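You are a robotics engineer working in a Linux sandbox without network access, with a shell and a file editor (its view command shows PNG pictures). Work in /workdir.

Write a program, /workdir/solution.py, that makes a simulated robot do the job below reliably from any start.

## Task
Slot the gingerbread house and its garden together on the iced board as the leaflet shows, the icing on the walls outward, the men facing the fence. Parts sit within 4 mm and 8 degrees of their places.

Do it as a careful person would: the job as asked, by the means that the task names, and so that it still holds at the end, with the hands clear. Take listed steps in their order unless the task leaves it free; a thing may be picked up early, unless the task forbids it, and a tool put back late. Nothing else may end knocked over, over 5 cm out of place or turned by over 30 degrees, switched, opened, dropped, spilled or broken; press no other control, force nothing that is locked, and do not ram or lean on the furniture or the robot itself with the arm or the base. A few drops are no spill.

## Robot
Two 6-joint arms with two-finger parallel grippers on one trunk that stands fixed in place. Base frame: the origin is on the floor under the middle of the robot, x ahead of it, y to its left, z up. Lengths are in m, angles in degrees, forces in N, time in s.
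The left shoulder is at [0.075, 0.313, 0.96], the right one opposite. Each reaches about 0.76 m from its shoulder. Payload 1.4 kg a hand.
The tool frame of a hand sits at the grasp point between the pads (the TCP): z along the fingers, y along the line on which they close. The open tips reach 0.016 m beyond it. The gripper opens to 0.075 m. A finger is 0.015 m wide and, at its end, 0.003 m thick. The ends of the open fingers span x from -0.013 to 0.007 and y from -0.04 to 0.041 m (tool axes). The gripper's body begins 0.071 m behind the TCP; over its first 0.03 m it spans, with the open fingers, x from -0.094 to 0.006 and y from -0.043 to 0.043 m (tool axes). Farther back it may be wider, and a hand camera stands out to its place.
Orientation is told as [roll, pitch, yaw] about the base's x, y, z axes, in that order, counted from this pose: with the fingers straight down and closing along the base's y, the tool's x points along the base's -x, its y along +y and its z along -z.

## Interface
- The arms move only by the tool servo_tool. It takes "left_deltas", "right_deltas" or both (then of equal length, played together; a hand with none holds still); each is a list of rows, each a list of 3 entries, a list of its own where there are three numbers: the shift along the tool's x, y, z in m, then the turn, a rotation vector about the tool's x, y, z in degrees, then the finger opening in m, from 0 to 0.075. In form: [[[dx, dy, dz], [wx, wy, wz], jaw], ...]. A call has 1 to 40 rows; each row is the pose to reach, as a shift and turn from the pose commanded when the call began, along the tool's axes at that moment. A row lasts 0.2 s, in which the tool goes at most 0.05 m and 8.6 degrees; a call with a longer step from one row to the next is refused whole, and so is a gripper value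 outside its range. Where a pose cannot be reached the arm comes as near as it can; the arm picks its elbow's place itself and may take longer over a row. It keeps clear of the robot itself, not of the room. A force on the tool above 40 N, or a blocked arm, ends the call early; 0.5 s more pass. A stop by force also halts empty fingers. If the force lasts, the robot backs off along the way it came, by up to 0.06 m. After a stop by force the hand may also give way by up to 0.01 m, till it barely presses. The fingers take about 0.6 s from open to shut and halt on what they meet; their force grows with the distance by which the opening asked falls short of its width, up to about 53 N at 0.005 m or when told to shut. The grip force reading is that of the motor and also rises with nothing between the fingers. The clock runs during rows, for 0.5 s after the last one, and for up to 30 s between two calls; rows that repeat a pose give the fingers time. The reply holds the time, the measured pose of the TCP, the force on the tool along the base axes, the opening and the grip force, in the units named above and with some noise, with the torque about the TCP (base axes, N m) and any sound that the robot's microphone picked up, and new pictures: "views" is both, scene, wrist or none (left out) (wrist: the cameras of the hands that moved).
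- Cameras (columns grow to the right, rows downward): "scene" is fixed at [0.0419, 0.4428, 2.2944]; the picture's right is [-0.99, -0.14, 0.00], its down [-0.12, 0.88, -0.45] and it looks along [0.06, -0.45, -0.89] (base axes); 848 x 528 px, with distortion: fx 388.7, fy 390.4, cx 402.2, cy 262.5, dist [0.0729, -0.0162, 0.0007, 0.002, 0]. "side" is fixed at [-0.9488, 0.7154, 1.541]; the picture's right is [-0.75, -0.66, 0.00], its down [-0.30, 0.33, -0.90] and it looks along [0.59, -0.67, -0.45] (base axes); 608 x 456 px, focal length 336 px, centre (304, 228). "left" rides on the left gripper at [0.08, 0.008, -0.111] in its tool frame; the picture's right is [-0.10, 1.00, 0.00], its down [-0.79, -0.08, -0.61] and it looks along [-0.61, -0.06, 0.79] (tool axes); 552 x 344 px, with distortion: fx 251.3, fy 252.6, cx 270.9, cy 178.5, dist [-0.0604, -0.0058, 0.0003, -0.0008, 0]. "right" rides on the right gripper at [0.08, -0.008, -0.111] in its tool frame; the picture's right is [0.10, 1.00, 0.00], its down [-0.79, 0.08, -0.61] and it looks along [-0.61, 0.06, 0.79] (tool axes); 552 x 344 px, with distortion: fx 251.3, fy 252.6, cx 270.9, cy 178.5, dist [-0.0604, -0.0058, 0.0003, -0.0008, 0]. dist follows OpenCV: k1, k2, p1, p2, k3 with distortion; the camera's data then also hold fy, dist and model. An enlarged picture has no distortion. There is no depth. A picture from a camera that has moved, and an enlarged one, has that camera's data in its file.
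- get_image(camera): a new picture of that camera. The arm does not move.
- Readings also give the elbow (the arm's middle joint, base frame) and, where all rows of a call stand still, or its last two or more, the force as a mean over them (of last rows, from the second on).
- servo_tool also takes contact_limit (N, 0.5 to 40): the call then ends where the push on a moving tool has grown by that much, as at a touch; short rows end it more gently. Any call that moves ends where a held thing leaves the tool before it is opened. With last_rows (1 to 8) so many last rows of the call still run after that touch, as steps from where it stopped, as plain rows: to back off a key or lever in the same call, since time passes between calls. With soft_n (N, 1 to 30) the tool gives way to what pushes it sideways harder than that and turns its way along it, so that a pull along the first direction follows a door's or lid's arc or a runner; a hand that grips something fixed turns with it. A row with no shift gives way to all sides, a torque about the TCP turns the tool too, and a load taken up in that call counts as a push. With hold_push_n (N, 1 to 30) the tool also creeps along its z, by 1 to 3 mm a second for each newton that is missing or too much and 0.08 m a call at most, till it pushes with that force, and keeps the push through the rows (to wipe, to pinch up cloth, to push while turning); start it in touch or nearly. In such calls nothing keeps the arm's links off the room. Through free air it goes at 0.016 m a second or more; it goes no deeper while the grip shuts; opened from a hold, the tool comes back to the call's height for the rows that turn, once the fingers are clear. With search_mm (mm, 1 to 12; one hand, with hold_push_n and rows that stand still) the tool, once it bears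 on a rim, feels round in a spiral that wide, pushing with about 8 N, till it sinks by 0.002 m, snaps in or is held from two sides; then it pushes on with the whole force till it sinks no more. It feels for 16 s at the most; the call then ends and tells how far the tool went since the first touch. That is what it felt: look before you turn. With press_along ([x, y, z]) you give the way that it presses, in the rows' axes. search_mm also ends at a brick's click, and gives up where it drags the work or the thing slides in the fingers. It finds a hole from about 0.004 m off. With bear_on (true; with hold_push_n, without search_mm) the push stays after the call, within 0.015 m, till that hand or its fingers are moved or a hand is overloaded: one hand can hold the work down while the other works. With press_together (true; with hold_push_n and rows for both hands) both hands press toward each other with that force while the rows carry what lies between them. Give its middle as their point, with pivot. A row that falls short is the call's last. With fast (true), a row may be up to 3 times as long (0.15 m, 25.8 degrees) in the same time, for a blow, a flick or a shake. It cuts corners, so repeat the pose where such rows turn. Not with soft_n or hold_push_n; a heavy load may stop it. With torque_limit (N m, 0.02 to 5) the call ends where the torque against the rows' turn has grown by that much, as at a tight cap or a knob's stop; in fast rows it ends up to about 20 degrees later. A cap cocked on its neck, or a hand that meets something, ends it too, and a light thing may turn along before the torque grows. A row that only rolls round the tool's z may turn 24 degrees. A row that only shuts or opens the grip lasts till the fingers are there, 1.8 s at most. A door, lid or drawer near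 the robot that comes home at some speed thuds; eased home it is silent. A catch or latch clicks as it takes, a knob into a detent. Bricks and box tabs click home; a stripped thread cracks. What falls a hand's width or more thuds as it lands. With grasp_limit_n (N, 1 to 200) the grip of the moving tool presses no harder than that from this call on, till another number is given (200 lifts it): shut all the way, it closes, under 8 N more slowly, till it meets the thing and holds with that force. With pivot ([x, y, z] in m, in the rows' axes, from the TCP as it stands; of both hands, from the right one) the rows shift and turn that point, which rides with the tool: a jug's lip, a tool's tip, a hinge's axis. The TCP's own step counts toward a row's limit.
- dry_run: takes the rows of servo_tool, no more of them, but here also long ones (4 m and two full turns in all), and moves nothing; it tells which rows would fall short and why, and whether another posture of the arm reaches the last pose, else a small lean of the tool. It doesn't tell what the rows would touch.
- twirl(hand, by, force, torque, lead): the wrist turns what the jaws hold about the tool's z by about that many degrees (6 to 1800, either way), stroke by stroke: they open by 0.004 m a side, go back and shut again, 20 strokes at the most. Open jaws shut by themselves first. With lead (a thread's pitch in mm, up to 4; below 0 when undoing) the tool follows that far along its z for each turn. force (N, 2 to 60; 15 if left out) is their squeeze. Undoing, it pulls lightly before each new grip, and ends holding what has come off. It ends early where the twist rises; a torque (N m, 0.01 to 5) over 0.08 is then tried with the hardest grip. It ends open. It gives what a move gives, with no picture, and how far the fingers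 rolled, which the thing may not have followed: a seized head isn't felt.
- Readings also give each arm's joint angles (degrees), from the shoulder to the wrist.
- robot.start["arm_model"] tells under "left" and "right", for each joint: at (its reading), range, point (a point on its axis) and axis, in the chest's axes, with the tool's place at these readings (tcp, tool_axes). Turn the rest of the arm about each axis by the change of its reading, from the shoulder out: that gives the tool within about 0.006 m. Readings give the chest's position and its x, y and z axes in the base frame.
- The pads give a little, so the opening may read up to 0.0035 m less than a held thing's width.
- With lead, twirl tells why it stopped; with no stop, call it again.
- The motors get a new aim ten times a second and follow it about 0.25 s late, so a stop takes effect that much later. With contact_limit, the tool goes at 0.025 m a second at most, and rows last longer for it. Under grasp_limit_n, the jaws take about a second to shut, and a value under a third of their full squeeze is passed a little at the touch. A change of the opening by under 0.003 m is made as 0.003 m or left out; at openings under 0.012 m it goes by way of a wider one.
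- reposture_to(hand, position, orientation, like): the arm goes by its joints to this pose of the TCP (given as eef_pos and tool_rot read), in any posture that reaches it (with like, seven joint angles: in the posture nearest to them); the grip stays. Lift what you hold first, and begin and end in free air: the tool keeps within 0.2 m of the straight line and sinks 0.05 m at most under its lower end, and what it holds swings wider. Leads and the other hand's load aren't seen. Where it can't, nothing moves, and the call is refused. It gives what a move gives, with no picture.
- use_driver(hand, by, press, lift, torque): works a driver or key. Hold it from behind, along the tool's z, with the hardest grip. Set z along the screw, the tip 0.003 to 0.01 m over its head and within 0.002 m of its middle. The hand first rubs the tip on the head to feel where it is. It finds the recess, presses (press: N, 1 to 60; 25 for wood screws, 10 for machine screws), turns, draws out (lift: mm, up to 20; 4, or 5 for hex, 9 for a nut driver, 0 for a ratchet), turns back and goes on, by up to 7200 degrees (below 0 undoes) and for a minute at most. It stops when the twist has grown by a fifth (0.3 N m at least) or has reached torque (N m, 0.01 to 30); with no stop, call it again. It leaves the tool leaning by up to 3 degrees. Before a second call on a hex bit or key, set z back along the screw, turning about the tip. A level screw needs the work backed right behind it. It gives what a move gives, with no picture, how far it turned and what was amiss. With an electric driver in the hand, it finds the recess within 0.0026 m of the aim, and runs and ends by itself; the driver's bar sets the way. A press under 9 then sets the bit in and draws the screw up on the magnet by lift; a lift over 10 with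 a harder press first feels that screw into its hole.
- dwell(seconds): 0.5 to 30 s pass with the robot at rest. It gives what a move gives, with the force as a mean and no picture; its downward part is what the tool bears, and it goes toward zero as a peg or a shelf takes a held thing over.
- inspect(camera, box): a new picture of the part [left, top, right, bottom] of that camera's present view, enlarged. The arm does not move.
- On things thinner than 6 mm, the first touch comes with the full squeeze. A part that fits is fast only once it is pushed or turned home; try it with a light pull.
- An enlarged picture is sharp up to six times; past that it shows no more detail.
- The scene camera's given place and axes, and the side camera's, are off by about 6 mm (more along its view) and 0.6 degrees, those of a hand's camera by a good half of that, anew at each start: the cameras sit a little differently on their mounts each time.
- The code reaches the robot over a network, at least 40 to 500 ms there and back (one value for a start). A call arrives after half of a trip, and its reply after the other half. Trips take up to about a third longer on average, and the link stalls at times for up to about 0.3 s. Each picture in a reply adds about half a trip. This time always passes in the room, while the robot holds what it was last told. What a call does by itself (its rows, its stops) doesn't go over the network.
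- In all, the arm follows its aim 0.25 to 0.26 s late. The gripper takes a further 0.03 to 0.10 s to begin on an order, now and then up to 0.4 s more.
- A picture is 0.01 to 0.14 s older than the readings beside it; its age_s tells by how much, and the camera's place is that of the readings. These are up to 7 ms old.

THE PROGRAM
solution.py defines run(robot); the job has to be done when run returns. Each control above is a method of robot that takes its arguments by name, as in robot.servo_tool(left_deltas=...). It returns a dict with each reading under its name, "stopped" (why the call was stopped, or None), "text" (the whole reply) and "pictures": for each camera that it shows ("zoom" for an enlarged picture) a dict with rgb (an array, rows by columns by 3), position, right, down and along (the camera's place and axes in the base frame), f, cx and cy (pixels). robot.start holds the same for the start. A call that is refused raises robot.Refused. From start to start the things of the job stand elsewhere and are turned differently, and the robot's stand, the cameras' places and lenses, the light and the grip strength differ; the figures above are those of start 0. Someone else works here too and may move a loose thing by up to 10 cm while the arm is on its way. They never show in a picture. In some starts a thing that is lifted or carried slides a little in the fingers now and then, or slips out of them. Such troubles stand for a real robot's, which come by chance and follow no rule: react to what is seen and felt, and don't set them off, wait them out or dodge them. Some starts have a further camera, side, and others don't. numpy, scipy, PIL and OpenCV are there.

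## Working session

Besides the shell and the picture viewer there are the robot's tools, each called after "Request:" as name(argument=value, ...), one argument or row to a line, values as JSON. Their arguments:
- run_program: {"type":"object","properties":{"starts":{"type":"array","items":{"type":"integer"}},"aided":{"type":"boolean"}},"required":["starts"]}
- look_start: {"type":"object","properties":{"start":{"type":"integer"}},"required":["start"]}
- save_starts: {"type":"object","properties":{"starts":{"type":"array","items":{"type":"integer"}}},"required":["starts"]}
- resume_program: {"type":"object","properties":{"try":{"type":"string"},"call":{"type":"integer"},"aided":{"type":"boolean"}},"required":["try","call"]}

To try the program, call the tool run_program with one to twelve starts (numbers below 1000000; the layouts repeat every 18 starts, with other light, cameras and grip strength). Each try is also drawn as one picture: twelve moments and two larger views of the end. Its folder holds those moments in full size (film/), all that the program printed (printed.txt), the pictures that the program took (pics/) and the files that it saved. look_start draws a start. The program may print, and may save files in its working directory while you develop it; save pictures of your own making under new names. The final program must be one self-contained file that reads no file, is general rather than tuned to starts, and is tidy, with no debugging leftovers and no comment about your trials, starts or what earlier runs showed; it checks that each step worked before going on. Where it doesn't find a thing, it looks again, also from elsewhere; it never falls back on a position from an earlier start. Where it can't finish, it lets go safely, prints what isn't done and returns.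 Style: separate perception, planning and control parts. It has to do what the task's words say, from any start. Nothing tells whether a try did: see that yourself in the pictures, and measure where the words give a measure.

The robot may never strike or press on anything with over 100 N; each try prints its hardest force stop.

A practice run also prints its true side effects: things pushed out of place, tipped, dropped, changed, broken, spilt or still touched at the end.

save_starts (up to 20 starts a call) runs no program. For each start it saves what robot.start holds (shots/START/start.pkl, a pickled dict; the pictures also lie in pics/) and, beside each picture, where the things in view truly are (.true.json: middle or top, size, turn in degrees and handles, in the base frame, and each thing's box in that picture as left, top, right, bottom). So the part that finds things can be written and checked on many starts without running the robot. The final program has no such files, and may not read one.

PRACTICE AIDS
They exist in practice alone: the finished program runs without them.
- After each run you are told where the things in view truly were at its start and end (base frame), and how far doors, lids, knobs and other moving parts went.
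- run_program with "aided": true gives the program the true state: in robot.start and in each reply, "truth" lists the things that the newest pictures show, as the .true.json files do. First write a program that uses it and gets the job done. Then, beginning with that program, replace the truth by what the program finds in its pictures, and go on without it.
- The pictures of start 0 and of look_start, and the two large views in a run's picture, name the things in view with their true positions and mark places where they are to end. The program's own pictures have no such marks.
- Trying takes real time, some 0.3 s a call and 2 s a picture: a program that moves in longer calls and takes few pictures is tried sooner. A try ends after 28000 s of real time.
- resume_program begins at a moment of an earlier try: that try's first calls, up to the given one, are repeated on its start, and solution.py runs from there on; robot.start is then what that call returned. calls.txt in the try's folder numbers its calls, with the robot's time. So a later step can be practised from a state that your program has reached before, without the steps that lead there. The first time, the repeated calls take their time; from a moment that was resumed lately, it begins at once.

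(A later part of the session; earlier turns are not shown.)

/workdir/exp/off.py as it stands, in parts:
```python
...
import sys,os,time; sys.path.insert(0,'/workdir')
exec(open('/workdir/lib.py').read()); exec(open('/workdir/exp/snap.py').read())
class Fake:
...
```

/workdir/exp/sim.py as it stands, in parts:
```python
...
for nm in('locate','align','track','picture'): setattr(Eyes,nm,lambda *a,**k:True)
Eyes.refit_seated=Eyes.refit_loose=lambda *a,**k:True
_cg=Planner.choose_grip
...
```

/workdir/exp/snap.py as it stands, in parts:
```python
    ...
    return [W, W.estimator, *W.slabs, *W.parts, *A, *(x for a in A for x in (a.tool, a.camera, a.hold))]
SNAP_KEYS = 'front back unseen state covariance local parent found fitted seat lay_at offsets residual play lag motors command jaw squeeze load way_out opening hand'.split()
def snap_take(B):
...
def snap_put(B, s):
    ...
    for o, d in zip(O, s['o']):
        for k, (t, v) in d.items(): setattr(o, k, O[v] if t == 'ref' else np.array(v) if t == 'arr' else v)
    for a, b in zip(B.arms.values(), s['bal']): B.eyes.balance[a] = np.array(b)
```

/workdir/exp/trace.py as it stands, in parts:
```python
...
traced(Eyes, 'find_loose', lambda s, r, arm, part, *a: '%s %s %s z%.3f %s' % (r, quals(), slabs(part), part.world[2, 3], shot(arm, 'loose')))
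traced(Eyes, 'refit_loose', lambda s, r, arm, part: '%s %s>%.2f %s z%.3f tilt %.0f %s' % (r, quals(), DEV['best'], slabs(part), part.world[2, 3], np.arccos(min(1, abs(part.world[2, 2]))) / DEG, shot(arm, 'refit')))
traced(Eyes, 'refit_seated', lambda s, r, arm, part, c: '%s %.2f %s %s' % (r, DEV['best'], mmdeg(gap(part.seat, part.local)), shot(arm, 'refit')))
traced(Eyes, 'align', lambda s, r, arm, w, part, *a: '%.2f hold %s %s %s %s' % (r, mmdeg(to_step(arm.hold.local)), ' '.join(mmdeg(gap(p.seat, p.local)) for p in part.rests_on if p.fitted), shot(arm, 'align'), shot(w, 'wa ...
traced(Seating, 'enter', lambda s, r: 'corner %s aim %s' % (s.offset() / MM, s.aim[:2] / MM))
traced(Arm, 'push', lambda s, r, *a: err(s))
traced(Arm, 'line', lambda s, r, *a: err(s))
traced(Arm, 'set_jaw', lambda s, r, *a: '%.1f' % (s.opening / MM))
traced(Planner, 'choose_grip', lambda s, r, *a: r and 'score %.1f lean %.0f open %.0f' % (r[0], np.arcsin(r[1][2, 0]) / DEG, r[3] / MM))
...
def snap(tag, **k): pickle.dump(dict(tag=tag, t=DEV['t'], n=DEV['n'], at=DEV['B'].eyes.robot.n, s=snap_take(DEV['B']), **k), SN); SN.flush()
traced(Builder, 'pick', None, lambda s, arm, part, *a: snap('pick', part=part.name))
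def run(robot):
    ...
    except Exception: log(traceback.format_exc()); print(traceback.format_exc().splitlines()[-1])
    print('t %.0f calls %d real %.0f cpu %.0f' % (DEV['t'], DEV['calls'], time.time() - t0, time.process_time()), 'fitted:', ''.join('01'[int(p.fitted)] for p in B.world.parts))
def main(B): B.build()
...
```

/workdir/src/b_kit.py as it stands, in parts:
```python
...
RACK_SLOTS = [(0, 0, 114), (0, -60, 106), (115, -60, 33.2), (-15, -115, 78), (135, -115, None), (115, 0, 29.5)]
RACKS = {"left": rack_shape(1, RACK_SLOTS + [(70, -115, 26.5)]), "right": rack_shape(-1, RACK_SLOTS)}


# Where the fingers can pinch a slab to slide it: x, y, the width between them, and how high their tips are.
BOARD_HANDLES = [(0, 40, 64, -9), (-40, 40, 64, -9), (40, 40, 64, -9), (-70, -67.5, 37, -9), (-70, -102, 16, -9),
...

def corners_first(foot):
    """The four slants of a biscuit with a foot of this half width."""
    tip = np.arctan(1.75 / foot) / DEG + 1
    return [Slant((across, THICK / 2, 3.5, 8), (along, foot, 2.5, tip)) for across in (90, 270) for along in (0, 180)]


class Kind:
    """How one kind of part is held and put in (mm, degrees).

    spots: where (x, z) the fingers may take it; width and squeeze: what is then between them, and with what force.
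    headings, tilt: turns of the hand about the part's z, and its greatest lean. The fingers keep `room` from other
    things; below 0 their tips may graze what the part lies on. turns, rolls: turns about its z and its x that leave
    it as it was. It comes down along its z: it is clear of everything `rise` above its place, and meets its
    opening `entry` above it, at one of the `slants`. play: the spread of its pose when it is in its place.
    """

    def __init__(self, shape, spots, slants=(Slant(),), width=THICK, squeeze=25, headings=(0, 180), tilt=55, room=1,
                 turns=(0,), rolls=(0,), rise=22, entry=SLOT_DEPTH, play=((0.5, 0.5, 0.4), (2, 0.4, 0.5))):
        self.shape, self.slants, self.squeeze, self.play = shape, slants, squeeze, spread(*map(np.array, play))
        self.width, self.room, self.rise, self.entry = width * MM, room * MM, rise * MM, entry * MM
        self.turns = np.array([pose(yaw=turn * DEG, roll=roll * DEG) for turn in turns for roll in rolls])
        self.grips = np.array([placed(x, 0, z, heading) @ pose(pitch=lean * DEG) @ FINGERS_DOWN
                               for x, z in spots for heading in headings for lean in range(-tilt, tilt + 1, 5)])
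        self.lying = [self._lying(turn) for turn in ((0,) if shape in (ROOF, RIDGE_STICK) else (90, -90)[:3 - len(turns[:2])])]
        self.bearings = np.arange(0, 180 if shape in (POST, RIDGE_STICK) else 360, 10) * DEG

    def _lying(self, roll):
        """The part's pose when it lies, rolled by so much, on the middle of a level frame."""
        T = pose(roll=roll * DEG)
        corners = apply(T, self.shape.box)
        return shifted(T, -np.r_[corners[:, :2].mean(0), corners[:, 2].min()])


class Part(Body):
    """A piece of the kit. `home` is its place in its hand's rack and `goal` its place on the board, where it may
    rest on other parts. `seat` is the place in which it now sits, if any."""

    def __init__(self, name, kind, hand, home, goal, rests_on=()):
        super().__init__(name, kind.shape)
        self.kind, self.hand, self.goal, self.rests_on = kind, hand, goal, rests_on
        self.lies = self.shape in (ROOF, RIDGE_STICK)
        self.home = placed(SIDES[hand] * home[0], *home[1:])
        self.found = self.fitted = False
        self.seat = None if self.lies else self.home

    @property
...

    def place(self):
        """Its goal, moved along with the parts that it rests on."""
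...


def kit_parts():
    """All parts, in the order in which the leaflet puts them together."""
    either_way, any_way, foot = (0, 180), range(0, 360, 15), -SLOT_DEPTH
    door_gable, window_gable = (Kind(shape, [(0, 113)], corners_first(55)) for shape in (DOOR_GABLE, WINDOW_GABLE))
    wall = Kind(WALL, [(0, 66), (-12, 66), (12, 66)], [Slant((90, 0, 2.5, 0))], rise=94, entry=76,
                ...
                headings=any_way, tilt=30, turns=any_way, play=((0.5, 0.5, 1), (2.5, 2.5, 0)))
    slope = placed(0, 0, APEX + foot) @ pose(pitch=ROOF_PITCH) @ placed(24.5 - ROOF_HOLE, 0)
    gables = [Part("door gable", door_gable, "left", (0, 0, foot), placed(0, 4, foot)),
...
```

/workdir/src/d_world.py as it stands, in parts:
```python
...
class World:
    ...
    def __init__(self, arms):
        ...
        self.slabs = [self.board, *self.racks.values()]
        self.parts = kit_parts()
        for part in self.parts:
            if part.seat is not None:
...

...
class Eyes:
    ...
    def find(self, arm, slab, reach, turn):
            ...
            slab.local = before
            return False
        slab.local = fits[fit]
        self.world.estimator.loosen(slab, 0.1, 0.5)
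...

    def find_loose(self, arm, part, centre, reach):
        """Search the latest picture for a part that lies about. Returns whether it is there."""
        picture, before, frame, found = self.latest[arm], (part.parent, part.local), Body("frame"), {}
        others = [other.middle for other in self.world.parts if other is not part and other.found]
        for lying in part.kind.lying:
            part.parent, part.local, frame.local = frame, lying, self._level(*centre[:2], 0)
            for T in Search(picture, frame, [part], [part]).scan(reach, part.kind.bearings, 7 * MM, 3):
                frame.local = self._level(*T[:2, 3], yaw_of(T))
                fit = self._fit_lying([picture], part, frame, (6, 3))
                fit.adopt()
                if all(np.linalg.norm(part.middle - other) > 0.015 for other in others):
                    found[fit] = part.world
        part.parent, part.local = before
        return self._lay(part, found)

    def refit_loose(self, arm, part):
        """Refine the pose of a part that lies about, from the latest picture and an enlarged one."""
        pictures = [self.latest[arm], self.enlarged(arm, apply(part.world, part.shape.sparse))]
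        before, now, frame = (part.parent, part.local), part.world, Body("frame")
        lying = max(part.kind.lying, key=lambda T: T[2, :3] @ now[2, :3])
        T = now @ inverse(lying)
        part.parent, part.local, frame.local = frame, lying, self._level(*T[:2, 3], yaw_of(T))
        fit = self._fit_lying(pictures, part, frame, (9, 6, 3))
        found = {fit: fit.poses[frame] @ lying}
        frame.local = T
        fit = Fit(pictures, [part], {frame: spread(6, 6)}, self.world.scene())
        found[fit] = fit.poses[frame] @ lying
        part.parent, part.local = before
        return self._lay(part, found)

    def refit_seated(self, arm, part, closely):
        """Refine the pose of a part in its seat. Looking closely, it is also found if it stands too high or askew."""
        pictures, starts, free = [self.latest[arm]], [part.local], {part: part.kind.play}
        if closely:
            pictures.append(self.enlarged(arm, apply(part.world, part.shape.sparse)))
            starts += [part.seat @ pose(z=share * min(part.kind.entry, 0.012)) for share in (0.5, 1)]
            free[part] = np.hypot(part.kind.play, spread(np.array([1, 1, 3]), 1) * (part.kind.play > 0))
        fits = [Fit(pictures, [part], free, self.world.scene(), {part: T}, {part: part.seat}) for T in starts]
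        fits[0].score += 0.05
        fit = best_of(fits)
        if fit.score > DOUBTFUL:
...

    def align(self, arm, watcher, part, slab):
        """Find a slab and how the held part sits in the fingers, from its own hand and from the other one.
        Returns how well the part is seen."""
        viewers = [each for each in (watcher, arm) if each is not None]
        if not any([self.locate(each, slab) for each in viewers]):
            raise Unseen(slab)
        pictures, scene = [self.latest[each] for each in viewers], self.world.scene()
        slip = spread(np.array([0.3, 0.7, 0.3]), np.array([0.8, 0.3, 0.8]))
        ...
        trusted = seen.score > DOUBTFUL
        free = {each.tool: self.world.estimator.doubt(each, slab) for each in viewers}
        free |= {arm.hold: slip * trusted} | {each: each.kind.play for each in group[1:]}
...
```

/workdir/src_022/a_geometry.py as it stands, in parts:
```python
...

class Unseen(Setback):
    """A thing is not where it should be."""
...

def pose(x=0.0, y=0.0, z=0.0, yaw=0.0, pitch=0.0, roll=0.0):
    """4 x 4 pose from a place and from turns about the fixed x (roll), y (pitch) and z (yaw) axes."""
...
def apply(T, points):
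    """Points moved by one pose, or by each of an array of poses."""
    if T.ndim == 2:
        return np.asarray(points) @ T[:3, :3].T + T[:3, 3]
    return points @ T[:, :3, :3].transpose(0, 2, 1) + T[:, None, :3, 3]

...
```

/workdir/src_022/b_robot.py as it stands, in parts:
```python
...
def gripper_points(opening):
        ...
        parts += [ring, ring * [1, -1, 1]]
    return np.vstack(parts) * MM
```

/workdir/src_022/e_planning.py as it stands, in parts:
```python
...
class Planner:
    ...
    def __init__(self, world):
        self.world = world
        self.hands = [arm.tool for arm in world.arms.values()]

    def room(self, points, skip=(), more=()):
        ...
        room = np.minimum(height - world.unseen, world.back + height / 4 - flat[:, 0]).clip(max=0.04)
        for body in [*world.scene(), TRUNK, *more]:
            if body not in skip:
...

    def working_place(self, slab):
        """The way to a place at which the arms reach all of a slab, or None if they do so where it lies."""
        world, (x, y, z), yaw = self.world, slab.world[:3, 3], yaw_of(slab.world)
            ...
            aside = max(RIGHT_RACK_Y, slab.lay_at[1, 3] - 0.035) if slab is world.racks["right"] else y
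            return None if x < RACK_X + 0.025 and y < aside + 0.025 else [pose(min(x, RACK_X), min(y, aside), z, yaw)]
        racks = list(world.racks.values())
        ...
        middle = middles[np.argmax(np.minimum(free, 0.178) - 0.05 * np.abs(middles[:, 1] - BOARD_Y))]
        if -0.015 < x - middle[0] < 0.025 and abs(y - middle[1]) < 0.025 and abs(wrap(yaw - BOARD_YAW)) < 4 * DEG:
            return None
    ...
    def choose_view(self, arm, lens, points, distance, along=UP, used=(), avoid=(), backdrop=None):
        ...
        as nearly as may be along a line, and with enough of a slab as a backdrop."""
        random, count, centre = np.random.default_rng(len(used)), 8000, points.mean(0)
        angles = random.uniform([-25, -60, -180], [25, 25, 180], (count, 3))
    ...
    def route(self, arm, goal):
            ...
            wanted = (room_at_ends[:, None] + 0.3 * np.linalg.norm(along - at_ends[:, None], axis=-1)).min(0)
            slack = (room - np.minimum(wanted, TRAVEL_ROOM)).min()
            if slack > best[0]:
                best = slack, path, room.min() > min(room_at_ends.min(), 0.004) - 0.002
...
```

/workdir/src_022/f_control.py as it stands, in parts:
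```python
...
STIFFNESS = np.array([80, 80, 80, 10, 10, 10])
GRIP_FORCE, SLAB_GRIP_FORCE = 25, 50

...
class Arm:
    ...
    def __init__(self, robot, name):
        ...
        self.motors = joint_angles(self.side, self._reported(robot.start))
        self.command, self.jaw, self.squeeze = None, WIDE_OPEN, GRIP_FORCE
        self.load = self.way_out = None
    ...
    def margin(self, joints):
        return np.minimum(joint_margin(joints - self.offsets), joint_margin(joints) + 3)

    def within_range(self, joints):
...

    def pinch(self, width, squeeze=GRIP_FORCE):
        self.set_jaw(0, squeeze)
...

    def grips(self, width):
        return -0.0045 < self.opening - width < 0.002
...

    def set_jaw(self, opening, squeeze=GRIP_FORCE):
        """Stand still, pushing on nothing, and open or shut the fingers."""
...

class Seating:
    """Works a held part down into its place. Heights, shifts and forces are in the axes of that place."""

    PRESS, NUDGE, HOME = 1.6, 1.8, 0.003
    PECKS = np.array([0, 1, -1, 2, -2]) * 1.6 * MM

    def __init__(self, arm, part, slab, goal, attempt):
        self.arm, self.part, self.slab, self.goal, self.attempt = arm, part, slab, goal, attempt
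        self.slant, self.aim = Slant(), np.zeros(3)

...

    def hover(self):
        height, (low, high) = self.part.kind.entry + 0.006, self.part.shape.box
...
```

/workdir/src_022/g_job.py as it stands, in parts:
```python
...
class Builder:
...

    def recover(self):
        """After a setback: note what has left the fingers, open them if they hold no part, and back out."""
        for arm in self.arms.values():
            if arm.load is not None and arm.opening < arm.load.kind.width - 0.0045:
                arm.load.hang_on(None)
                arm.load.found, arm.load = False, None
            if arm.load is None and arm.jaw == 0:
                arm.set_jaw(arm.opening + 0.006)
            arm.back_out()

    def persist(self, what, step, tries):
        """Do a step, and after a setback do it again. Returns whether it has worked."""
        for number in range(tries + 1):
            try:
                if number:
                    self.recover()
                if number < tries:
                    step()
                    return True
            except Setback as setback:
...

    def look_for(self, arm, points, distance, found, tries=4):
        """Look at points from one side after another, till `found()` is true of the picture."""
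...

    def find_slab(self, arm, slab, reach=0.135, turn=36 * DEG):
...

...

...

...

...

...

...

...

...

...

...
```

```bash
cd /workdir
python - <<'E'
from ed import *
# ---- geometry
between('a_geometry.py','class Unseen(Setback):','def pose(','')
sub('a_geometry.py','''    if T.ndim == 2:
        return np.asarray(points) @ T[:3, :3].T + T[:3, 3]
    return points @ T[:, :3, :3].transpose(0, 2, 1) + T[:, None, :3, 3]''','''    if T.ndim == 2:
        return np.asarray(points) @ T[:3, :3].T + T[:3, 3]
    return points @ T[..., :3, :3].swapaxes(-1, -2) + T[..., None, :3, 3]''')
# ---- kit
sub('b_kit.py','''RACKS = {"left": rack_shape(1, RACK_SLOTS + [(70, -115, 26.5)]), "right": rack_shape(-1, RACK_SLOTS)}
''','''RACKS = {"left": rack_shape(1, RACK_SLOTS + [(70, -115, 26.5)]), "right": rack_shape(-1, RACK_SLOTS)}
# The room that the fingers leave to the rails of the ridge stick's cradle, on the right rack.
CRADLE = Shape(Prism(rectangle(-115, -195, 30, 60), [], "z", -17, 10, WOOD), spacing=10)
''')
between('b_kit.py','def corners_first(foot):','class Part(Body):','''def corners_first(foot):
    """The four slants of a small biscuit with a foot of this half width."""
    tip = np.arctan(1.75 / foot) / DEG + 1
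    return [Slant((across, THICK / 2, 3.5, 8), (along, foot, 2.5, tip)) for across in (90, 270) for along in (0, 180)]


EDGES_FIRST = [Slant((across, THICK / 2, 3.5, 8)) for across in (90, 270)]


class Kind:
    """How one kind of part is held and put in (mm, degrees).

    spots: where (x, z) the fingers may take it; width and squeeze: what is then between them, and with what force.
    headings, tilt: turns of the hand about the part's z, and its greatest lean. The fingers keep `room` from other
    things; below 0 their tips may graze what the part lies on. turns, rolls: turns about its z and its x that leave
    it as it was. It comes down along its z: it is clear of everything `rise` above its place, and meets its
    opening `entry` above it, at one of the `slants`; where it sticks, it is tried at the `pecks` (x, y) beside that.
    joint: the point at which it meets the parts under it. play: the spread of its pose when it is in its place.
    lean: how far it leans once it has tipped in its slot.
    """

    def __init__(self, shape, spots, slants=(Slant(),), width=THICK, squeeze=18, headings=(0, 180), tilt=55, room=1,
                 turns=(0,), rolls=(0,), rise=22, entry=SLOT_DEPTH, pecks=((2, 0), (-2, 0)), joint=(0, 0, 34),
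                 play=((0.5, 0.5, 0.4), (2, 0.4, 0.5)), lean=0):
        self.shape, self.slants, self.squeeze, self.play = shape, slants, squeeze, spread(*map(np.array, play))
        self.width, self.room, self.rise, self.entry = width * MM, room * MM, rise * MM, entry * MM
        self.pecks = np.array([(x, y, 0) for x, y in ((0, 0), *pecks)]) * MM
        self.joint, self.lean = np.array(joint) * MM, lean * DEG
        self.turns = np.array([pose(yaw=turn * DEG, roll=roll * DEG) for turn in turns for roll in rolls])
        self.grips = np.array([placed(x, 0, z, heading) @ pose(pitch=lean * DEG) @ FINGERS_DOWN
                               for x, z in spots for heading in headings for lean in range(-tilt, tilt + 1, 5)])
        self.lying = [self._lying(turn) for turn in ((0,) if shape in (ROOF, RIDGE_STICK) else (90, -90)[:3 - len(turns[:2])])]
        self.bearings = np.arange(0, 180 if shape in (POST, RIDGE_STICK) else 360, 10) * DEG

    def _lying(self, roll):
        """The part's pose when it lies, rolled by so much, on the middle of a level frame."""
        T = pose(roll=roll * DEG)
        corners = apply(T, self.shape.box)
        return shifted(T, -np.r_[corners[:, :2].mean(0), corners[:, 2].min()])

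    def leanings(self):
        """The poses, from its seat, in which the part may be left leaning."""
        return [pose(z=0.006) @ pose(roll=side * self.lean) @ pose(z=-0.006) for side in (-1, 1) if self.lean]

    def hangings(self):
        """The poses, from its seat, in which it may be left too high: all of it, or either end."""
        depth, size = min(self.entry, SLOT_DEPTH * MM), np.ptp(self.shape.box, axis=0)[:2]
        tip = np.eye(3)[1 - size.argmax()] * min(depth / size.max(), 8 * DEG)
        return [pose(z=depth), *(from_step(np.r_[UP * depth / 2, side * tip]) for side in (0, -1, 1))]


''')
between('b_kit.py','    def place(self):','def kit_parts():','''    def follows(self):
        """The shift by which the parts that it rests on have taken its goal along."""
        point = apply(self.goal, self.kind.joint)
        moves = [apply(each.local @ inverse(each.seat), point) - point for each in self.rests_on if each.fitted]
        return np.mean(moves or [0 * point], axis=0) * [1, 1, 0]

    def misplacement(self):
        """How far its middle is from that of its seat, and the turn between them, in the seat's axes."""
        off, middle = inverse(self.seat) @ self.local, self.shape.box.mean(0)
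        return apply(off, middle) - middle, to_step(off)[3:]

    def is_down(self):
        shift, turn = self.misplacement()
        return abs(shift[2]) < 0.003 and np.linalg.norm(shift) < 0.009 and np.linalg.norm(turn) < 8 * DEG

    def sits(self):
        shift, turn = self.misplacement()
        upright = abs(turn[0]) < self.kind.lean / 2 or not self.kind.lean
        return np.linalg.norm(shift) < 0.003 and np.linalg.norm(turn) < 5 * DEG and upright


''')
between('b_kit.py','    door_gable, window_gable = ','    slope = placed(','''    door_gable, window_gable = (Kind(shape, [(0, 113)], EDGES_FIRST, lean=3.5) for shape in (DOOR_GABLE, WINDOW_GABLE))
    wall = Kind(WALL, [(0, 66), (-12, 66), (12, 66)], [Slant((90, 0, 1, 0))], rise=94, entry=44,
                pecks=[(x, 0) for x in (1.8, -1.8, 3.4, -3.4)], play=((0.8, 0.6, 0.6), (1.2, 0.6, 0.6)))
    door = Kind(DOOR, [(0, 52), (-5, 52), (5, 52), (-9, 50), (9, 50)], corners_first(11.5), turns=either_way)
    roof = Kind(ROOF, [(KNOB, 23)], width=20, squeeze=13, headings=any_way, tilt=40, rise=24, entry=10,
                pecks=[(0, y) for y in (1.5, -1.5, 0, 2.8, -2.8)], joint=(ROOF_HOLE, 0, 8),
                play=((1.2, 2.5, 0.8), (0.7, 1.2, 0.8)))
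    stick = Kind(RIDGE_STICK, [(x, 11) for x in (0, -18, 18, -38, 38)], width=12, tilt=30, room=-2.5, turns=either_way,
                 rolls=(0, -10, 10, -20, 20), rise=20, entry=4, pecks=(), play=((3, 1, 1), (0, 1, 1)))
    short_tree = Kind(SHORT_TREE, [(0, 48)], corners_first(13), turns=either_way)
    tall_tree = Kind(TALL_TREE, [(0, 76)], turns=either_way, rise=66, entry=56,
                     pecks=((1.6, 1.6), (-1.6, -1.6), (1.6, -1.6), (-1.6, 1.6)), play=((0.8, 0.8, 0.5), (1.5, 1.5, 2)))
    man = Kind(MAN, [(0, 68)], corners_first(15))
    fence = Kind(FENCE, [(0, 35)], EDGES_FIRST, turns=either_way)
    post = Kind(POST, [(0, 52)], [Slant((heading, 6, 3, 14)) for heading in range(0, 360, 45)], width=12,
                headings=any_way, tilt=30, turns=any_way, pecks=((0, 1.5), (0, -1.5)),
                play=((0.5, 0.5, 1), (2.5, 2.5, 0)))
''')
# ---- robot
sub('b_robot.py','''    return np.vstack(parts) * MM
''','''    return np.vstack(parts) * MM


HAND_CORNERS = np.vstack([box_points((-94, -45, -110), (8, 45, -70), 52), box_points((62, -32, -146), (108, 32, -98), 64),
                          box_points((-80, -38, -200), (-8, 38, -150), 80)]) * MM


def trunk_room(side, motors):
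    """How far the hand is from the trunk's plate as the robot itself reckons it, which is by its motors."""
    points = apply(tool_pose(side, motors), HAND_CORNERS)
    return np.linalg.norm(np.maximum(points[..., ::2] - TRUNK.shape.prisms[0].box[1, ::2], 0), axis=-1).min(-1)
''')
# ---- world
sub('d_world.py','''        self.parts = kit_parts()
''','''        self.cradle = Body("cradle", CRADLE, None, self.racks["right"])
        self.parts = kit_parts()
''')
between('d_world.py','    def find_loose(self, arm, part, centre, reach):','    def align(self','''    def find_loose(self, arm, part, centre, reach):
        """Search the latest picture for a part that lies about. Returns whether it is there."""
        picture, before, frame, found = self.latest[arm], (part.parent, part.local), Body("frame"), []
        others = [other.middle for other in self.world.parts if other is not part and other.found]
        for lying in part.kind.lying:
            part.parent, part.local, frame.local = frame, lying, self._level(*centre[:2], 0)
            for T in Search(picture, frame, [part], [part]).scan(reach, part.kind.bearings, 7 * MM, 3):
                frame.local = self._level(*T[:2, 3], yaw_of(T))
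                fit = self._fit_lying([picture], part, frame, (6, 3))
                fit.adopt()
                if fit.score > DOUBTFUL and all(np.linalg.norm(part.middle - other) > 0.015 for other in others):
                    found.append((fit.score, part.world))
        part.parent, part.local = before
        return any(self.refit_loose(arm, part, T) for _, T in sorted(found, key=lambda each: -each[0])[:2])

    def refit_loose(self, arm, part, now):
        """Refine the pose of a part that lies about, from the latest picture and an enlarged one."""
        pictures = [self.enlarged(arm, apply(now, part.shape.sparse)), self.latest[arm]]
        before, frame = (part.parent, part.local), Body("frame")
        lying = max(part.kind.lying, key=lambda T: T[2, :3] @ now[2, :3])
        T = now @ inverse(lying)
        part.parent, part.local, frame.local = frame, lying, self._level(*T[:2, 3], yaw_of(T))
        fit = self._fit_lying(pictures, part, frame, (9, 6, 3))
        found = {fit: fit.poses[frame] @ lying}
        frame.local = T
        fit = Fit(pictures, [part], {frame: spread(6, 6)}, self.world.scene())
        found[fit] = fit.poses[frame] @ lying
        part.parent, part.local = before
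        return self._lay(part, found)

    def _fit_seated(self, pictures, part, free, stances):
        """The best fit of a part in its seat: from where it was, or else from one of some poses near the seat."""
        scene = self.world.scene()
        fits = [Fit(pictures, [part], {part: free}, scene, expected={part: part.seat}, reaches=(5, 3, 2, 2))]
        fits[0].score += 0.03
        for T in stances if fits[0].score < 0.9 else ():
            fits.append(Fit(pictures, [part], {part: free}, scene, {part: part.seat @ T}, {part: part.seat @ T},
                            (5, 3, 2, 2)))
        return best_of(fits)

    def refit_seated(self, arm, part):
        """Refine the pose of a part in its seat from the latest picture. Returns whether it is there."""
        fit = Fit([self.latest[arm]], [part], {part: part.kind.play}, self.world.scene())
        if fit.score > DOUBTFUL:
            fit.adopt()
        return fit.score > DOUBTFUL

    def examine(self, arm, part):
        """Look closely at a part in its seat, where it may also lean or stand too high. Returns how well it is seen."""
        kind, pictures = part.kind, [self.latest[arm], self.enlarged(arm, apply(part.world, part.shape.sparse))]
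        free = np.hypot(kind.play, spread(np.array([1, 1, 2]), 1.5) * (kind.play > 0))
        fit = self._fit_seated(pictures, part, free, [np.eye(4), *kind.leanings(), *kind.hangings()])
        if fit.score > DOUBTFUL:
            fit.adopt()
        return fit.score

''')
sub('d_world.py','''        Returns how well the part is seen."""''','''        Returns whether the slab is there."""''')
sub('d_world.py','''            raise Unseen(slab)
''','''            return False
''')
between('d_world.py','        free = {each.tool: self.world.estimator.doubt(each, slab) for each in viewers}',None,'''        for support in (each for each in part.rests_on if each in group):
            fit = self._fit_seated(pictures, support, support.kind.play, [np.eye(4), *support.kind.leanings()])
            if fit.score > DOUBTFUL:
                fit.adopt()
        free = {each.tool: self.world.estimator.doubt(each, slab) for each in viewers}
        free |= {arm.hold: slip * trusted} | {each: each.kind.play for each in group[1:]}
        fit = Fit(pictures, [part, *group] if trusted else group, free, scene, seen.poses if trusted else (),
                  reaches=(3, 2))
        fit.adopt(arm.hold, *(each for each in part.rests_on if each in group and fit.quality(each) > DOUBTFUL))
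        for each in viewers:
            each.correct(fit.poses[each.tool])
        return True
''')
# ---- planning
sub('e_planning.py','for body in [*world.scene(), TRUNK, *more]:','for body in [*world.scene(), world.cradle, TRUNK, *more]:')
sub('e_planning.py','''            slack = (room - np.minimum(wanted, TRAVEL_ROOM)).min()
''','''            off_trunk = trunk_room(arm.side, np.vstack([ends, path]) - arm.offsets)
            slack = min((room - np.minimum(wanted, TRAVEL_ROOM)).min(), off_trunk.min() - min(*off_trunk[:2], 0.015))
''')
sub('e_planning.py','random, count, centre = np.random.default_rng(len(used)), 8000, points.mean(0)','random, count, centre = self.random, 8000, points.mean(0)')
sub('e_planning.py','''        self.world = world
        self.hands''','''        self.world, self.random = world, np.random.default_rng(0)
        self.hands''')
sub('e_planning.py','''    def working_place(self, slab):
        """The way to a place at which the arms reach all of a slab, or None if they do so where it lies."""''','''    def working_place(self, slab, slack):
        """The way to a place at which the arms reach all of a slab, or None if it lies within `slack` of that."""''')
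sub('e_planning.py','x < RACK_X + 0.025 and y < aside + 0.025 else','x < RACK_X + slack and y < aside + slack else')
sub('e_planning.py','if -0.015 < x - middle[0] < 0.025 and abs(y - middle[1]) < 0.025 and abs(wrap(yaw - BOARD_YAW)) < 4 * DEG:','if np.abs([x - middle[0] - 0.005, y - middle[1], 0.3 * wrap(yaw - BOARD_YAW)]).max() < slack:')
# ---- control
sub('f_control.py','GRIP_FORCE, SLAB_GRIP_FORCE = 25, 50','TOUCH_FORCE, SLAB_GRIP_FORCE = 7, 50')
sub('f_control.py','None, WIDE_OPEN, GRIP_FORCE','None, WIDE_OPEN, TOUCH_FORCE')
sub('f_control.py','''        return np.minimum(joint_margin(joints - self.offsets), joint_margin(joints) + 3)
''','''        """Degrees by which the joints keep off their stops, or as much as the hand's room from the trunk is worth."""
        motors = joints - self.offsets
        return np.min([joint_margin(motors), joint_margin(joints) + 3, trunk_room(self.side, motors) * 650 - 4], axis=0)
''')
between('f_control.py','    def pinch(self','    def grips(self','''    def pinch(self, width, squeeze):
        """Shut the fingers softly on something of this width, and only then squeeze it."""
        self.set_jaw(0)
        if not self.grips(width):
            raise Setback(f"the fingers shut to {self.opening / MM:.0f} mm instead of {width / MM:.0f}")
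        self.squeeze = squeeze
        self.read(self._send([self.command]))

''')
between('f_control.py','    def set_jaw(self','class Seating:','''    def rest(self):
        """Stand still, pushing on nothing."""
        self.read(self._send([self.motors - SAG]))

    def set_jaw(self, opening):
        self.rest()
        self.jaw, self.squeeze = float(min(opening, WIDE_OPEN)), TOUCH_FORCE
        for _ in range(5):
            before = self.opening
            self.read(self._send([self.command]))
            if abs(self.opening - opening) < 0.002 or abs(self.opening - before) < 0.0005:
                break


''')
sub('f_control.py','''    PRESS, NUDGE, HOME = 1.6, 1.8, 0.003
    PECKS = np.array([0, 1, -1, 2, -2]) * 1.6 * MM

    def __init__(self, arm, part, slab, goal, attempt):
        self.arm, self.part, self.slab, self.goal, self.attempt = arm, part, slab, goal, attempt
''','''    PRESS, NUDGE = 1.6, 1.8

    def __init__(self, arm, part, slab, goal):
        self.arm, self.part, self.slab, self.goal = arm, part, slab, goal
''')
between('f_control.py','    def hover(self):',None,'''    def sink(self, level, slant):
        """Go down step by step to a height. Returns False if the part sticks above it, also to a light press."""
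        step, force = max(0.0045, self.part.kind.entry / 6), 0
        while self.height() > level + 0.002:
            before = self.height()
            height = max(before - (0.002 if force else step), level - 0.001)
            self.push([(self.slanted(slant, height), -force * UP, 2)])
            if before - self.height() > min(step, before - level) / 2:
                force = 0
            elif force:
                return False
            else:
                force = self.PRESS
        return True

    def hover(self):
        """Hold the part, slanted, just over its opening. Returns whether it gets there."""
        height, (low, high) = self.part.kind.entry + 0.005, self.part.shape.box
        self.arm.line(self.start(max(height, self.height() - 0.008)), pace=0.008)
        if not self.sink(height + 0.002, self.slant):
            return False
        self.arm.settle(self.start(height), apply(self.held, box_points(low, [*high[:2], low[2]], 1)), 0.003)
        return True

    def enter(self):
        """Set the low corner into the opening, slide it up to the sides, and set the part upright.
        Returns whether it has gone in."""
        slant, level = self.slant, self.part.kind.entry
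        shift, down = -slant.setbacks.sum(0), -self.PRESS * UP
        steps = [(self.start(level - 0.002), 0 * UP, 3), (self.start(level - 0.002), down / 2, 1)]
        for way, setback in zip(slant.ways, slant.setbacks):
            shift = shift + setback + way * MM
            T = self.tool(level - 0.0025, shift, slant.turn, slant.corner)
            steps += [(T, self.NUDGE * way + down / 2, 4), (T, self.NUDGE * way + down / 2, 1),
                      (T, 0.3 * self.NUDGE * way + down, 2)]
        upright = self.tool(level - 0.004, shift, corner=slant.corner)
        self.push(steps + [(upright, 0.3 * self.NUDGE * slant.ways.sum(0) + down, 4)])
        return self.height() < level - 0.002

    def work_home(self):
        """Bring the part in; where it sticks, lift it a little and try beside that spot. Returns if it is home."""
        kind = self.part.kind
        for self.aim in kind.pecks:
            if self.height() < kind.entry - 0.009:
                self.arm.line(self.tool(self.height() + 0.006), pace=0.004)
            elif not self.hover():
                return False
            elif len(self.slant.ways) and not self.enter():
                continue
            self.sink(0, Slant())
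            if self.height() < max(0.003, kind.entry / 5):
                return True
        return False

    def set_straight(self, goal):
        """Bring the top of a part that is home to where it belongs, and with it the parts that it rests on."""
        self.goal, self.aim, self.slant = goal, np.zeros(3), Slant()
        height = self.height()
        for _ in range(3):
            if np.linalg.norm((self.tool(self.height()) - self.arm.tool.world)[:3, 3]) < 0.0013:
                break
            self.arm.line(self.tool(height), pace=0.003)
''')
E
python - <<'E'
from ed import *
f='g_job.py'
between(f,'    def recover(self):','    def persist(self','''    def recover(self):
        """After a setback: note what has left the fingers, open them if they hold no part, and back out."""
        for arm in self.arms.values():
            if arm.jaw == 0:
                arm.rest()
            if arm.load is not None and not arm.grips(arm.load.kind.width):
                self.lose(arm.load)
                arm.load = None
            if arm.load is None and arm.jaw == 0:
                arm.set_jaw(max(arm.opening + 0.006, 0.016))
            arm.back_out()

    @staticmethod
    def lose(part):
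        """All that is known of a part now is where it was last."""
        part.hang_on(None)
        part.found, part.fitted, part.seat = False, False, None

''')
between(f,'    def look_for(self','    def find_slab(self','''    def look_for(self, arm, points, distance, found, tries=4, **wishes):
        """Look at points from one side after another, till `found()` is true of the picture."""
        used = []
        for _ in range(tries):
            self.park(self.other(arm))
            self.move(arm, self.planner.choose_view(arm, self.eyes.latest[arm], points, distance, used=used, **wishes))
            used.append(arm.camera.world[:3, 3])
            self.eyes.picture(arm)
            if found():
                return True
        return False

''')
sub(f,'''                        self.find_loose(part)
        world.note_extent()''','''                        self.persist(part.name, lambda: self.find_loose(part), 2)
        world.note_extent()''')
between(f,'        arm.line(target, pace=0.007)','    # ---- sliding','''        for height in (above / 2, 0):
            arm.line(shifted(target, UP * height), pace=0.007)
            if arm.tool.world[2, 3] > target[2, 3] + height + 0.005:
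                raise Setback("the fingers have met something")
        arm.settle(target, tips, 0.0018)

''')
sub(f,'SLAB_GRIP_FORCE if width > THICK * MM else GRIP_FORCE','SLAB_GRIP_FORCE if width > THICK * MM else 18')
between(f,'    def arrange(self','    def restore(self','''    def arrange(self, slab, slack=0.022):
        """Slide a slab to where the arms reach all of it."""
        for _ in range(3):
            way = self.planner.working_place(slab, slack)
            if way is not None:
                self.slide(slab, way)

''')
between(f,'    def pick(self','    def watch(self','''    def grasp(self, arm, part, slab, place):
        """Pinch a part where it is, with a grip that suits a place on a slab. Returns that place as it suits."""
        eyes, kind = self.eyes, part.kind
        choice = self.planner.choose_grip(arm, part, slab.world @ place @ kind.turns)
        if choice is None:
            raise Setback("no grip reaches it")
        _, grip, goal, arm.jaw = choice
        goal, above = inverse(slab.world) @ goal, self.planner.reach_down(part)
        if not self.approach(arm, part.parent, lambda: part.world @ grip, above):
            raise Setback("it has been moved")
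        if part.parent is None:
            eyes.picture(arm)
        if not (eyes.refit_loose(arm, part, part.world) if part.seat is None else eyes.refit_seated(arm, part)):
            if part.seat is None or not self.examine(part):
                self.lose(part)
            raise Setback("it is not where it was")
        target = part.world @ grip
        self.reach_in(arm, target, above, (arm.jaw - kind.width) / 4)
        arm.pinch(kind.width, kind.squeeze)
        off = gap(target, arm.tool.world) * [1, 0, 1, 0, 1, 0]
        lift = part.world[:3, 2] * (kind.rise + 0.01) if part.parent is self.world.board else UP * 0.045
        arm.load, arm.hold.local, part.seat, part.fitted = part, np.eye(4), None, False
        part.parent, part.local = arm.hold, inverse(grip @ from_step(off))
        arm.way_out = shifted(arm.tool.world, lift)
        return goal

''')
between(f,'    def bring_over(self',None,'''    def align(self, arm, watcher, slab):
        if not self.eyes.align(arm, watcher, arm.load, slab):
            self.find_slab(self.other(arm), slab)
            raise Setback(f"the {slab.name} was out of sight")

    def bring_over(self, seating):
        """Bring a held part over its place, and see how it sits in the fingers. The other hand's camera sees that
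        best: at the place itself if the part faces it there, or else on the way. Returns that arm if it stays."""
        arm, part, board = seating.arm, seating.part, self.world.board
        height = part.kind.rise + 0.008
        faces = seating.slab is board and abs(seating.tool(0)[1, 1]) > 0.7
        if not faces:
            self.travel(arm, self.planner.choose_showing(arm))
            self.align(arm, self.watch(arm, part, arm.tool.world), board)
        seating.slant = self.planner.choose_slant(seating, self.attempts[part])
        self.attempts[part] += 1
        self.travel(arm, arm.solve(seating.start(height)))
        watcher = self.watch(arm, part, seating.tool(0)) if faces else None
        self.align(arm, watcher, seating.slab)
        if np.linalg.norm(gap(arm.tool.world, seating.start(height))[:3]) > 0.03:
            raise Setback(f"the {seating.slab.name} has been moved")
        return watcher

    def insert(self, arm, part, slab, goal):
        """Work a held part into a place on a slab and let go of it. Returns the arm that watches, if any."""
        seating = Seating(arm, part, slab, goal)
        watcher = self.bring_over(seating)
        if slab is self.world.board:
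            seating.goal = shifted(goal, part.follows())
        arm.way_out = shifted(seating.start(part.kind.rise), UP * 0.005)
        if not seating.work_home():
            raise Setback("it does not go in")
        self.let_go(seating, goal)
        return watcher

    def let_go(self, seating, goal):
        arm, part = seating.arm, seating.part
        seating.set_straight(goal)
        arm.set_jaw(part.kind.width + RELEASE)
        arm.load, part.parent, part.local, part.seat = None, seating.slab, goal, goal
        arm.way_out = shifted(arm.tool.world, part.world[:3, 2] * (self.planner.reach_down(part) + 0.015))
        arm.back_out()

    def examine(self, part, watcher=None):
        """Look how a part sits in its seat: in the watching arm's latest picture, and from other sides unless
        that shows it sitting well. Returns whether it is there at all."""
        eyes, arm, seen = self.eyes, self.arms[part.hand], []

        def sits(viewer):
            seen.append((eyes.examine(viewer, part), part.local))
            return seen[-1][0] > LIKELY and part.sits()
        if not (watcher is not None and sits(watcher)):
            if not self.look_for(arm, apply(part.world, part.shape.sparse[::3]), 0.24,
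                                 lambda: eyes.track(arm, part.parent) and sits(arm), 2,
                                 along=part.world[:3, 2 if part.lies else 1], backdrop=part.parent):
                if not seen:
                    self.find_slab(arm, part.parent)
                    raise Setback(f"the {part.parent.name} was out of sight")
                score, part.local = max(seen, key=lambda each: each[0])
                return score > DOUBTFUL
        return True

    def verify(self, part, watcher=None):
        """See that a part sits well in its seat, and set it straight if it is down but leans."""
        for last in (False, False, True):
            if not self.examine(part, watcher):
                self.lose(part)
                raise Setback("it is not in its place")
            if part.sits():
                return
            if last or not part.is_down():
                raise Setback("it does not sit in its place")
            arm, slab, fitted, watcher = self.arms[part.hand], part.parent, part.fitted, None
            goal = self.grasp(arm, part, slab, part.seat)
            self.let_go(Seating(arm, part, slab, goal), goal)
            part.fitted = fitted

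    def carry(self, part, slab, place):
        """Take a part, unless it is in the hand already, and put it in a place on a slab."""
        arm = self.arms[part.hand]
        if arm.load is part:
            goal = self.planner.nearest_goal(arm, part, slab, place)
        else:
            if not part.found:
                self.find_loose(part)
            goal = self.grasp(arm, part, slab, place)
        watcher = self.insert(arm, part, slab, goal)
        if watcher is not None and not self.eyes.locate(watcher, slab):
            watcher = None
        self.verify(part, watcher)
        return watcher

    def stow(self, part):
        self.carry(part, self.world.racks[part.hand], part.home)
        if part.lies:
            part.seat = None

    def fit(self, part):
        """Put a part in its place on the board, and see that the parts under it still stand straight."""
        world = self.world
        if self.arms[part.hand].load is None:
            for slab in (world.racks[part.hand], world.board):
                self.persist(slab.name, lambda: self.arrange(slab, 0.04), 2)
        watcher = self.carry(part, world.board, part.goal)
        part.fitted = True
        for support in part.rests_on if not part.lies else ():
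            self.persist(support.name, lambda: self.verify(support, watcher), 1)
            watcher = None if watcher in self.parked else watcher

    # ---- the whole ----

    def build(self):
        world = self.world
        self.survey()
        for slab in world.slabs[::-1]:
            self.persist(slab.name, lambda: self.arrange(slab), 5)
        for part in world.parts:
            if not self.persist(part.name, lambda: self.fit(part), 7):
                break
        for rack in world.racks.values():
            self.persist(rack.name, lambda: self.restore(rack), 3)
        for arm in self.arms.values():
            self.park(arm)


def run(robot):
    Builder(robot).build()
''')
E
sed -n 70,100p exp/sim.py
```

```text
    if not r:
        for p in self.world.parts:
            if p.name==what: p.parent,p.local,p.seat=self.world.board,p.goal,p.goal; self.arms[p.hand].load=None
    return True
Builder.persist=persist
STICKS={2:(.22,.0,60),3:(.27,-.05,100),5:(.28,-.05,80),7:(.29,-.05,120),8:(.37,0,90),16:(.28,.05,70),17:(.34,-.05,100)}
def setup(n,seed):
    class R: start=pickle.load(open(f'shots/{n}/start.pkl','rb'))
    B=S['B']=Builder(R()); W=B.world; g=layout(n); rnd=np.random.default_rng(seed*100+n); S.update(cur={},travel=False,rows=0)
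    def survey():
        for arm in B.arms.values():
            arm.offsets=rnd.normal(0,2.5*DEG,6)*(seed>0); arm.reckon(); p=B.eyes.latest[arm]=Picture(R.start['pictures'][arm.name],arm.camera); p.block(arm.tool,0.075)
        for slab,nm in zip(W.slabs,('iced cake board','door gable','window gable')):
            t=g(nm)[0]; slab.local=pose(*t['centre'][:2],W.table+slab.height,t['yaw']*DEG)
            for b in W.group(slab): b.found=True
        for p,t in zip(W.parts[5:7],g('gingerbread roof')):
            p.local=pose(*t['centre'][:2],t['centre'][2]-.0115,t['yaw']*DEG,t['tilt']*DEG); p.found=True; p.hang_on(W.support(p.world[:3,3]))
        p=W.parts[7]; p.found=True
        if n in STICKS: p.local=pose(*STICKS[n][:2],W.table+.006,STICKS[n][2]*DEG)
        else: p.parent=W.racks['right']; p.local=p.home if n not in(4,6,12) else placed(-60,-87,6,10)
        W.note_extent()
    B.survey=survey; return B
if __name__=='__main__':
    seed=int(sys.argv[2]) if len(sys.argv)>2 else 0
    for n in (range(18) if sys.argv[1]=='all' else map(int,sys.argv[1].split(','))):
        print('layout',n,flush=True); B=setup(n,seed); B.build()
```

```bash
cd /workdir && python - <<'E'
from ed import *
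f='g_job.py'
sub(f,'''        if part.parent is None:
            eyes.picture(arm)
        if not (eyes.refit_loose(arm, part, part.world) if part.seat is None else eyes.refit_seated(arm, part)):
            if part.seat is None or not self.examine(part):
                self.lose(part)
            raise Setback("it is not where it was")
''','''        if part.parent is None:
            eyes.picture(arm)
        if not (eyes.refit_loose(arm, part, part.world) if part.seat is None else eyes.refit_seated(arm, part)):
            if part.seat is None or not self.examine(part):
                self.lose(part)
                raise Setback("it is not where it was")
            self.approach(arm, part.parent, lambda: part.world @ grip, above)
''')
between(f,'    def verify(self','    # ---- the whole','''    def verify(self, part, watcher=None):
        """See that a part is down in its seat, and set it straight if it leans or has shifted there."""
        for last in (False, False, True):
            if not self.examine(part, watcher):
                self.lose(part)
                raise Setback("it is not in its place")
            if not part.is_down():
                raise Setback("it is not down in its place")
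            if part.sits() or last:
                return
            arm, watcher = self.arms[part.hand], None
            goal = self.grasp(arm, part, self.world.board, part.seat)
            self.let_go(Seating(arm, part, self.world.board, goal), goal)

    def carry(self, part, slab, place):
        """Take a part, unless it is in the hand already, and put it in a place on a slab.
        Returns the arm that watches, if any."""
        arm = self.arms[part.hand]
        if arm.load is part:
            goal = self.planner.nearest_goal(arm, part, slab, place)
        else:
            if not part.found:
                self.find_loose(part)
            goal = self.grasp(arm, part, slab, place)
        return self.insert(arm, part, slab, goal)

    def stow(self, part):
        self.carry(part, self.world.racks[part.hand], part.home)
        if part.lies:
            part.seat = None

    def fit(self, part):
        """Put a part in its place on the board, and see that it and the parts under it stand straight."""
        world, watcher = self.world, None
        if not (part.parent is world.board and part.seat is not None and part.is_down()):
            for slab in (world.racks[part.hand], world.board) if self.arms[part.hand].load is None else ():
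                self.persist(slab.name, lambda: self.arrange(slab, 0.04), 2)
            watcher = self.carry(part, world.board, part.goal)
        if watcher is not None and not self.eyes.locate(watcher, world.board):
            watcher = None
        self.verify(part, watcher)
        for support in part.rests_on if not part.lies else ():
            self.persist(support.name, lambda: self.verify(support, None if watcher in self.parked else watcher), 1)

''')
sub(f,'arm.load, arm.hold.local, part.seat, part.fitted = part, np.eye(4), None, False','arm.load, arm.hold.local, part.seat = part, np.eye(4), None')
sub(f,'part.found, part.fitted, part.seat = False, False, None','part.found, part.seat, part.lost_at = False, None, part.middle')
between(f,'    def find_loose(self','    def survey(self','''    def find_loose(self, part):
        """Find a part that lies about: where it was last, on or about its rack, or in front of the board."""
        arm, world, eyes = self.arms[part.hand], self.world, self.eyes
        rack = world.racks[part.hand]
        front = apply(rack.world, np.array([45 * arm.side, -170, 0]) * MM)
        between = np.mean([apply(each.world, np.array([0, -190, 0]) * MM) for each in world.racks.values()], axis=0)
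        for centre in (front, between) if part.lost_at is None else (part.lost_at, front, between):
            centre = np.r_[centre[:2], world.floor(centre)]
            slab = min((each for each in world.slabs if each.found),
                       key=lambda each: each.shape.distance(apply(inverse(each.world), centre[None]))[0])

            def found():
                eyes.track(arm, slab)
                return eyes.find_loose(arm, part, centre, 0.19)
            if self.look_for(arm, centre + box_points((-0.12, -0.15, 0), (0.12, 0.15, 0), 0.04), 0.34, found, 2):
                return
        raise Setback(f"the {part.name} is nowhere to be seen")

''')
f='b_kit.py'
sub(f,'''        self.found = self.fitted = False
        self.seat = None if self.lies else self.home
''','''        self.found, self.lost_at = False, None
        self.seat = None if self.lies else self.home

    @property
    def fitted(self):
        return self.seat is not None and self.parent.shape is BOARD
''')
sub('g_job.py','if not (part.parent is world.board and part.seat is not None and part.is_down()):','if not (part.fitted and part.is_down()):')
sub('/workdir/exp/snap.py','found fitted seat','found lost_at seat')
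sub('/workdir/exp/snap.py',"for k, (t, v) in d.items(): setattr(","for k, (t, v) in d.items(): k == 'fitted' or setattr(")
f='/workdir/exp/trace.py'
between(f,"traced(Eyes, 'refit_loose'","traced(Seating, 'enter'","""traced(Eyes, 'refit_loose', lambda s, r, arm, part, *a: '%s %s>%.2f %s z%.3f tilt %.0f %s' % (r, quals(), DEV['best'], slabs(part), part.world[2, 3], np.arccos(min(1, abs(part.world[2, 2]))) / DEG, shot(arm, 'refit')))
traced(Eyes, 'refit_seated', lambda s, r, arm, part: '%s %.2f %s %s' % (r, DEV['fit'].score, mmdeg(gap(part.seat, part.local)), '' if r else shot(arm, 'refit')))
traced(Eyes, 'examine', lambda s, r, arm, part: '%.2f %s %s %s' % (r, mmdeg(np.r_[part.misplacement()]), 'sits' if part.sits() else 'OFF', shot(arm, 'exam')))
traced(Eyes, 'align', lambda s, r, arm, w, part, *a: '%s %.2f hold %s %s %s %s' % (r, DEV['fit'].quality(part) if part in DEV['fit'].tallies else -1, mmdeg(to_step(arm.hold.local)), ' '.join(mmdeg(gap(p.seat, p.local)) for p in part.rests_on if p.fitted), shot(arm, 'align'), shot(w, 'watch') if w else ''))
traced(Seating, 'set_straight', lambda s, r, *a: mmdeg(gap(s.tool(s.height()), s.arm.tool.world)))
traced(Builder, 'verify', None, lambda s, *a: None)
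""")
sub(f,"'corner %s aim %s' % (s.offset() / MM, s.aim[:2] / MM)","'%s corner %s aim %s' % (r, s.offset() / MM, s.aim[:2] / MM)")
sub(f,"traced(Builder, 'pick', None","traced(Builder, 'grasp', None")
sub(f,"traced(Arm, 'set_jaw'","traced(Arm, 'pinch', lambda s, r, *a: '%.1f' % (s.opening / MM))\ntraced(Arm, 'set_jaw'")
sub(f,"'01'[int(p.fitted)]","'0?1'[int(p.fitted) + int(p.fitted and p.sits())]")
sub('/workdir/exp/sim.py',"Eyes.refit_seated=Eyes.refit_loose=","Arm.rest=Eyes.examine=Eyes.refit_seated=Eyes.refit_loose=")
E
cat > exp/keep.py <<'E'
_wh = Seating.work_home
def work_home(self):
    r = _wh(self)
    if self.part.shape is POST and self.slab.name == 'board' and 0.003 < self.height() < 0.009:
        for f in (3, 6, 10, 15, 22):
            self.push([(self.tool(self.height() - 0.002), -f * UP, 4)]); log('FIRM', f, '%.1f' % (self.height() / MM), DEV['reply'][self.arm.name + '_ft_force'])
        self.push([(self.tool(self.height()), 0 * UP, 4)]); log('FIRM', 0, '%.1f' % (self.height() / MM))
        return True
    return r
Seating.work_home = work_home
def main(B):
    world = B.world
    B.survey()
    for slab in world.slabs[::-1]:
        B.persist(slab.name, lambda: B.arrange(slab), 5)
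    for part in world.parts:
        if not B.persist(part.name, lambda: B.fit(part), 4):
            arm = B.arms[part.hand]
            if arm.load is not None:
                if not B.persist('stow', lambda: B.stow(part), 1):
                    arm.set_jaw(0.03); B.lose(part); arm.load = None
    for rack in world.racks.values():
        B.persist(rack.name, lambda: B.restore(rack), 3)
    for arm in B.arms.values():
        B.park(arm)
E
(timeout 280 python exp/sim.py 0,3,6,14 1 > /tmp/s1.txt 2>&1 &  timeout 280 python exp/sim.py 9,12,17,8 2 > /tmp/s2.txt 2>&1; wait); cut -c1-190 /tmp/s1.txt /tmp/s2.txt | grep -v " h \[" | head -60
```

```text
layout 0
layout 3
  ridge stick    score -1 lean 0 open 36 room 13 marg 3 miss 0 face 88 vis 84 slants 1 smarg 28 sroom -6 2s
layout 6
  ridge stick    score 6 lean -15 open 28 room -3 marg 9 miss 0 face 87 vis 84 slants 1 smarg 42 sroom -6 5s
  tall tree      score 10 lean -10 open 31 room 18 marg 2 miss 0 slants 1 smarg 19 sroom 33 face 88 vis 89 2s
layout 14
  ridge stick    score -3 lean 5 open 36 room 11 marg 3 miss 0 slants 1 smarg 14 sroom -0 face 97 vis 84 3s
  tall tree      score 8 lean -20 open 31 room 18 marg 2 miss 0 slants 1 smarg 19 sroom 33 face 91 vis 89 2s
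  left fence     score 2 lean 25 open 31 room 18 marg 5 miss 0 face 74 vis 74 slants 1 smarg 14 sroom 12 5s
layout 9
  tall tree      score 9 lean -20 open 31 room 18 marg 2 miss 0 slants 1 smarg 19 sroom 33 face 91 vis 89 2s
  left fence     score 2 lean 25 open 31 room 18 marg 3 miss 0 face 74 vis 74 slants 1 smarg 11 sroom 12 4s
layout 12
layout 17
  ridge stick    score 7 lean 0 open 36 room 14 marg 16 miss 0 face 88 vis 84 slants 1 smarg 38 sroom -6 3s
  left fence     score -4 lean 30 open 31 room 18 marg 3 miss 0 face 81 vis 74 slants 1 smarg 7 sroom 12 5s
layout 8
  ridge stick    score 6 lean -15 open 36 room 17 marg 16 miss 0 face 86 vis 86 slants 1 smarg 26 sroom -6 1s
  ridge stick    score 3 lean -20 open 36 room 19 marg 11 miss 0 slants 1 smarg 15 sroom 2 face 89 vis 86 1s
```

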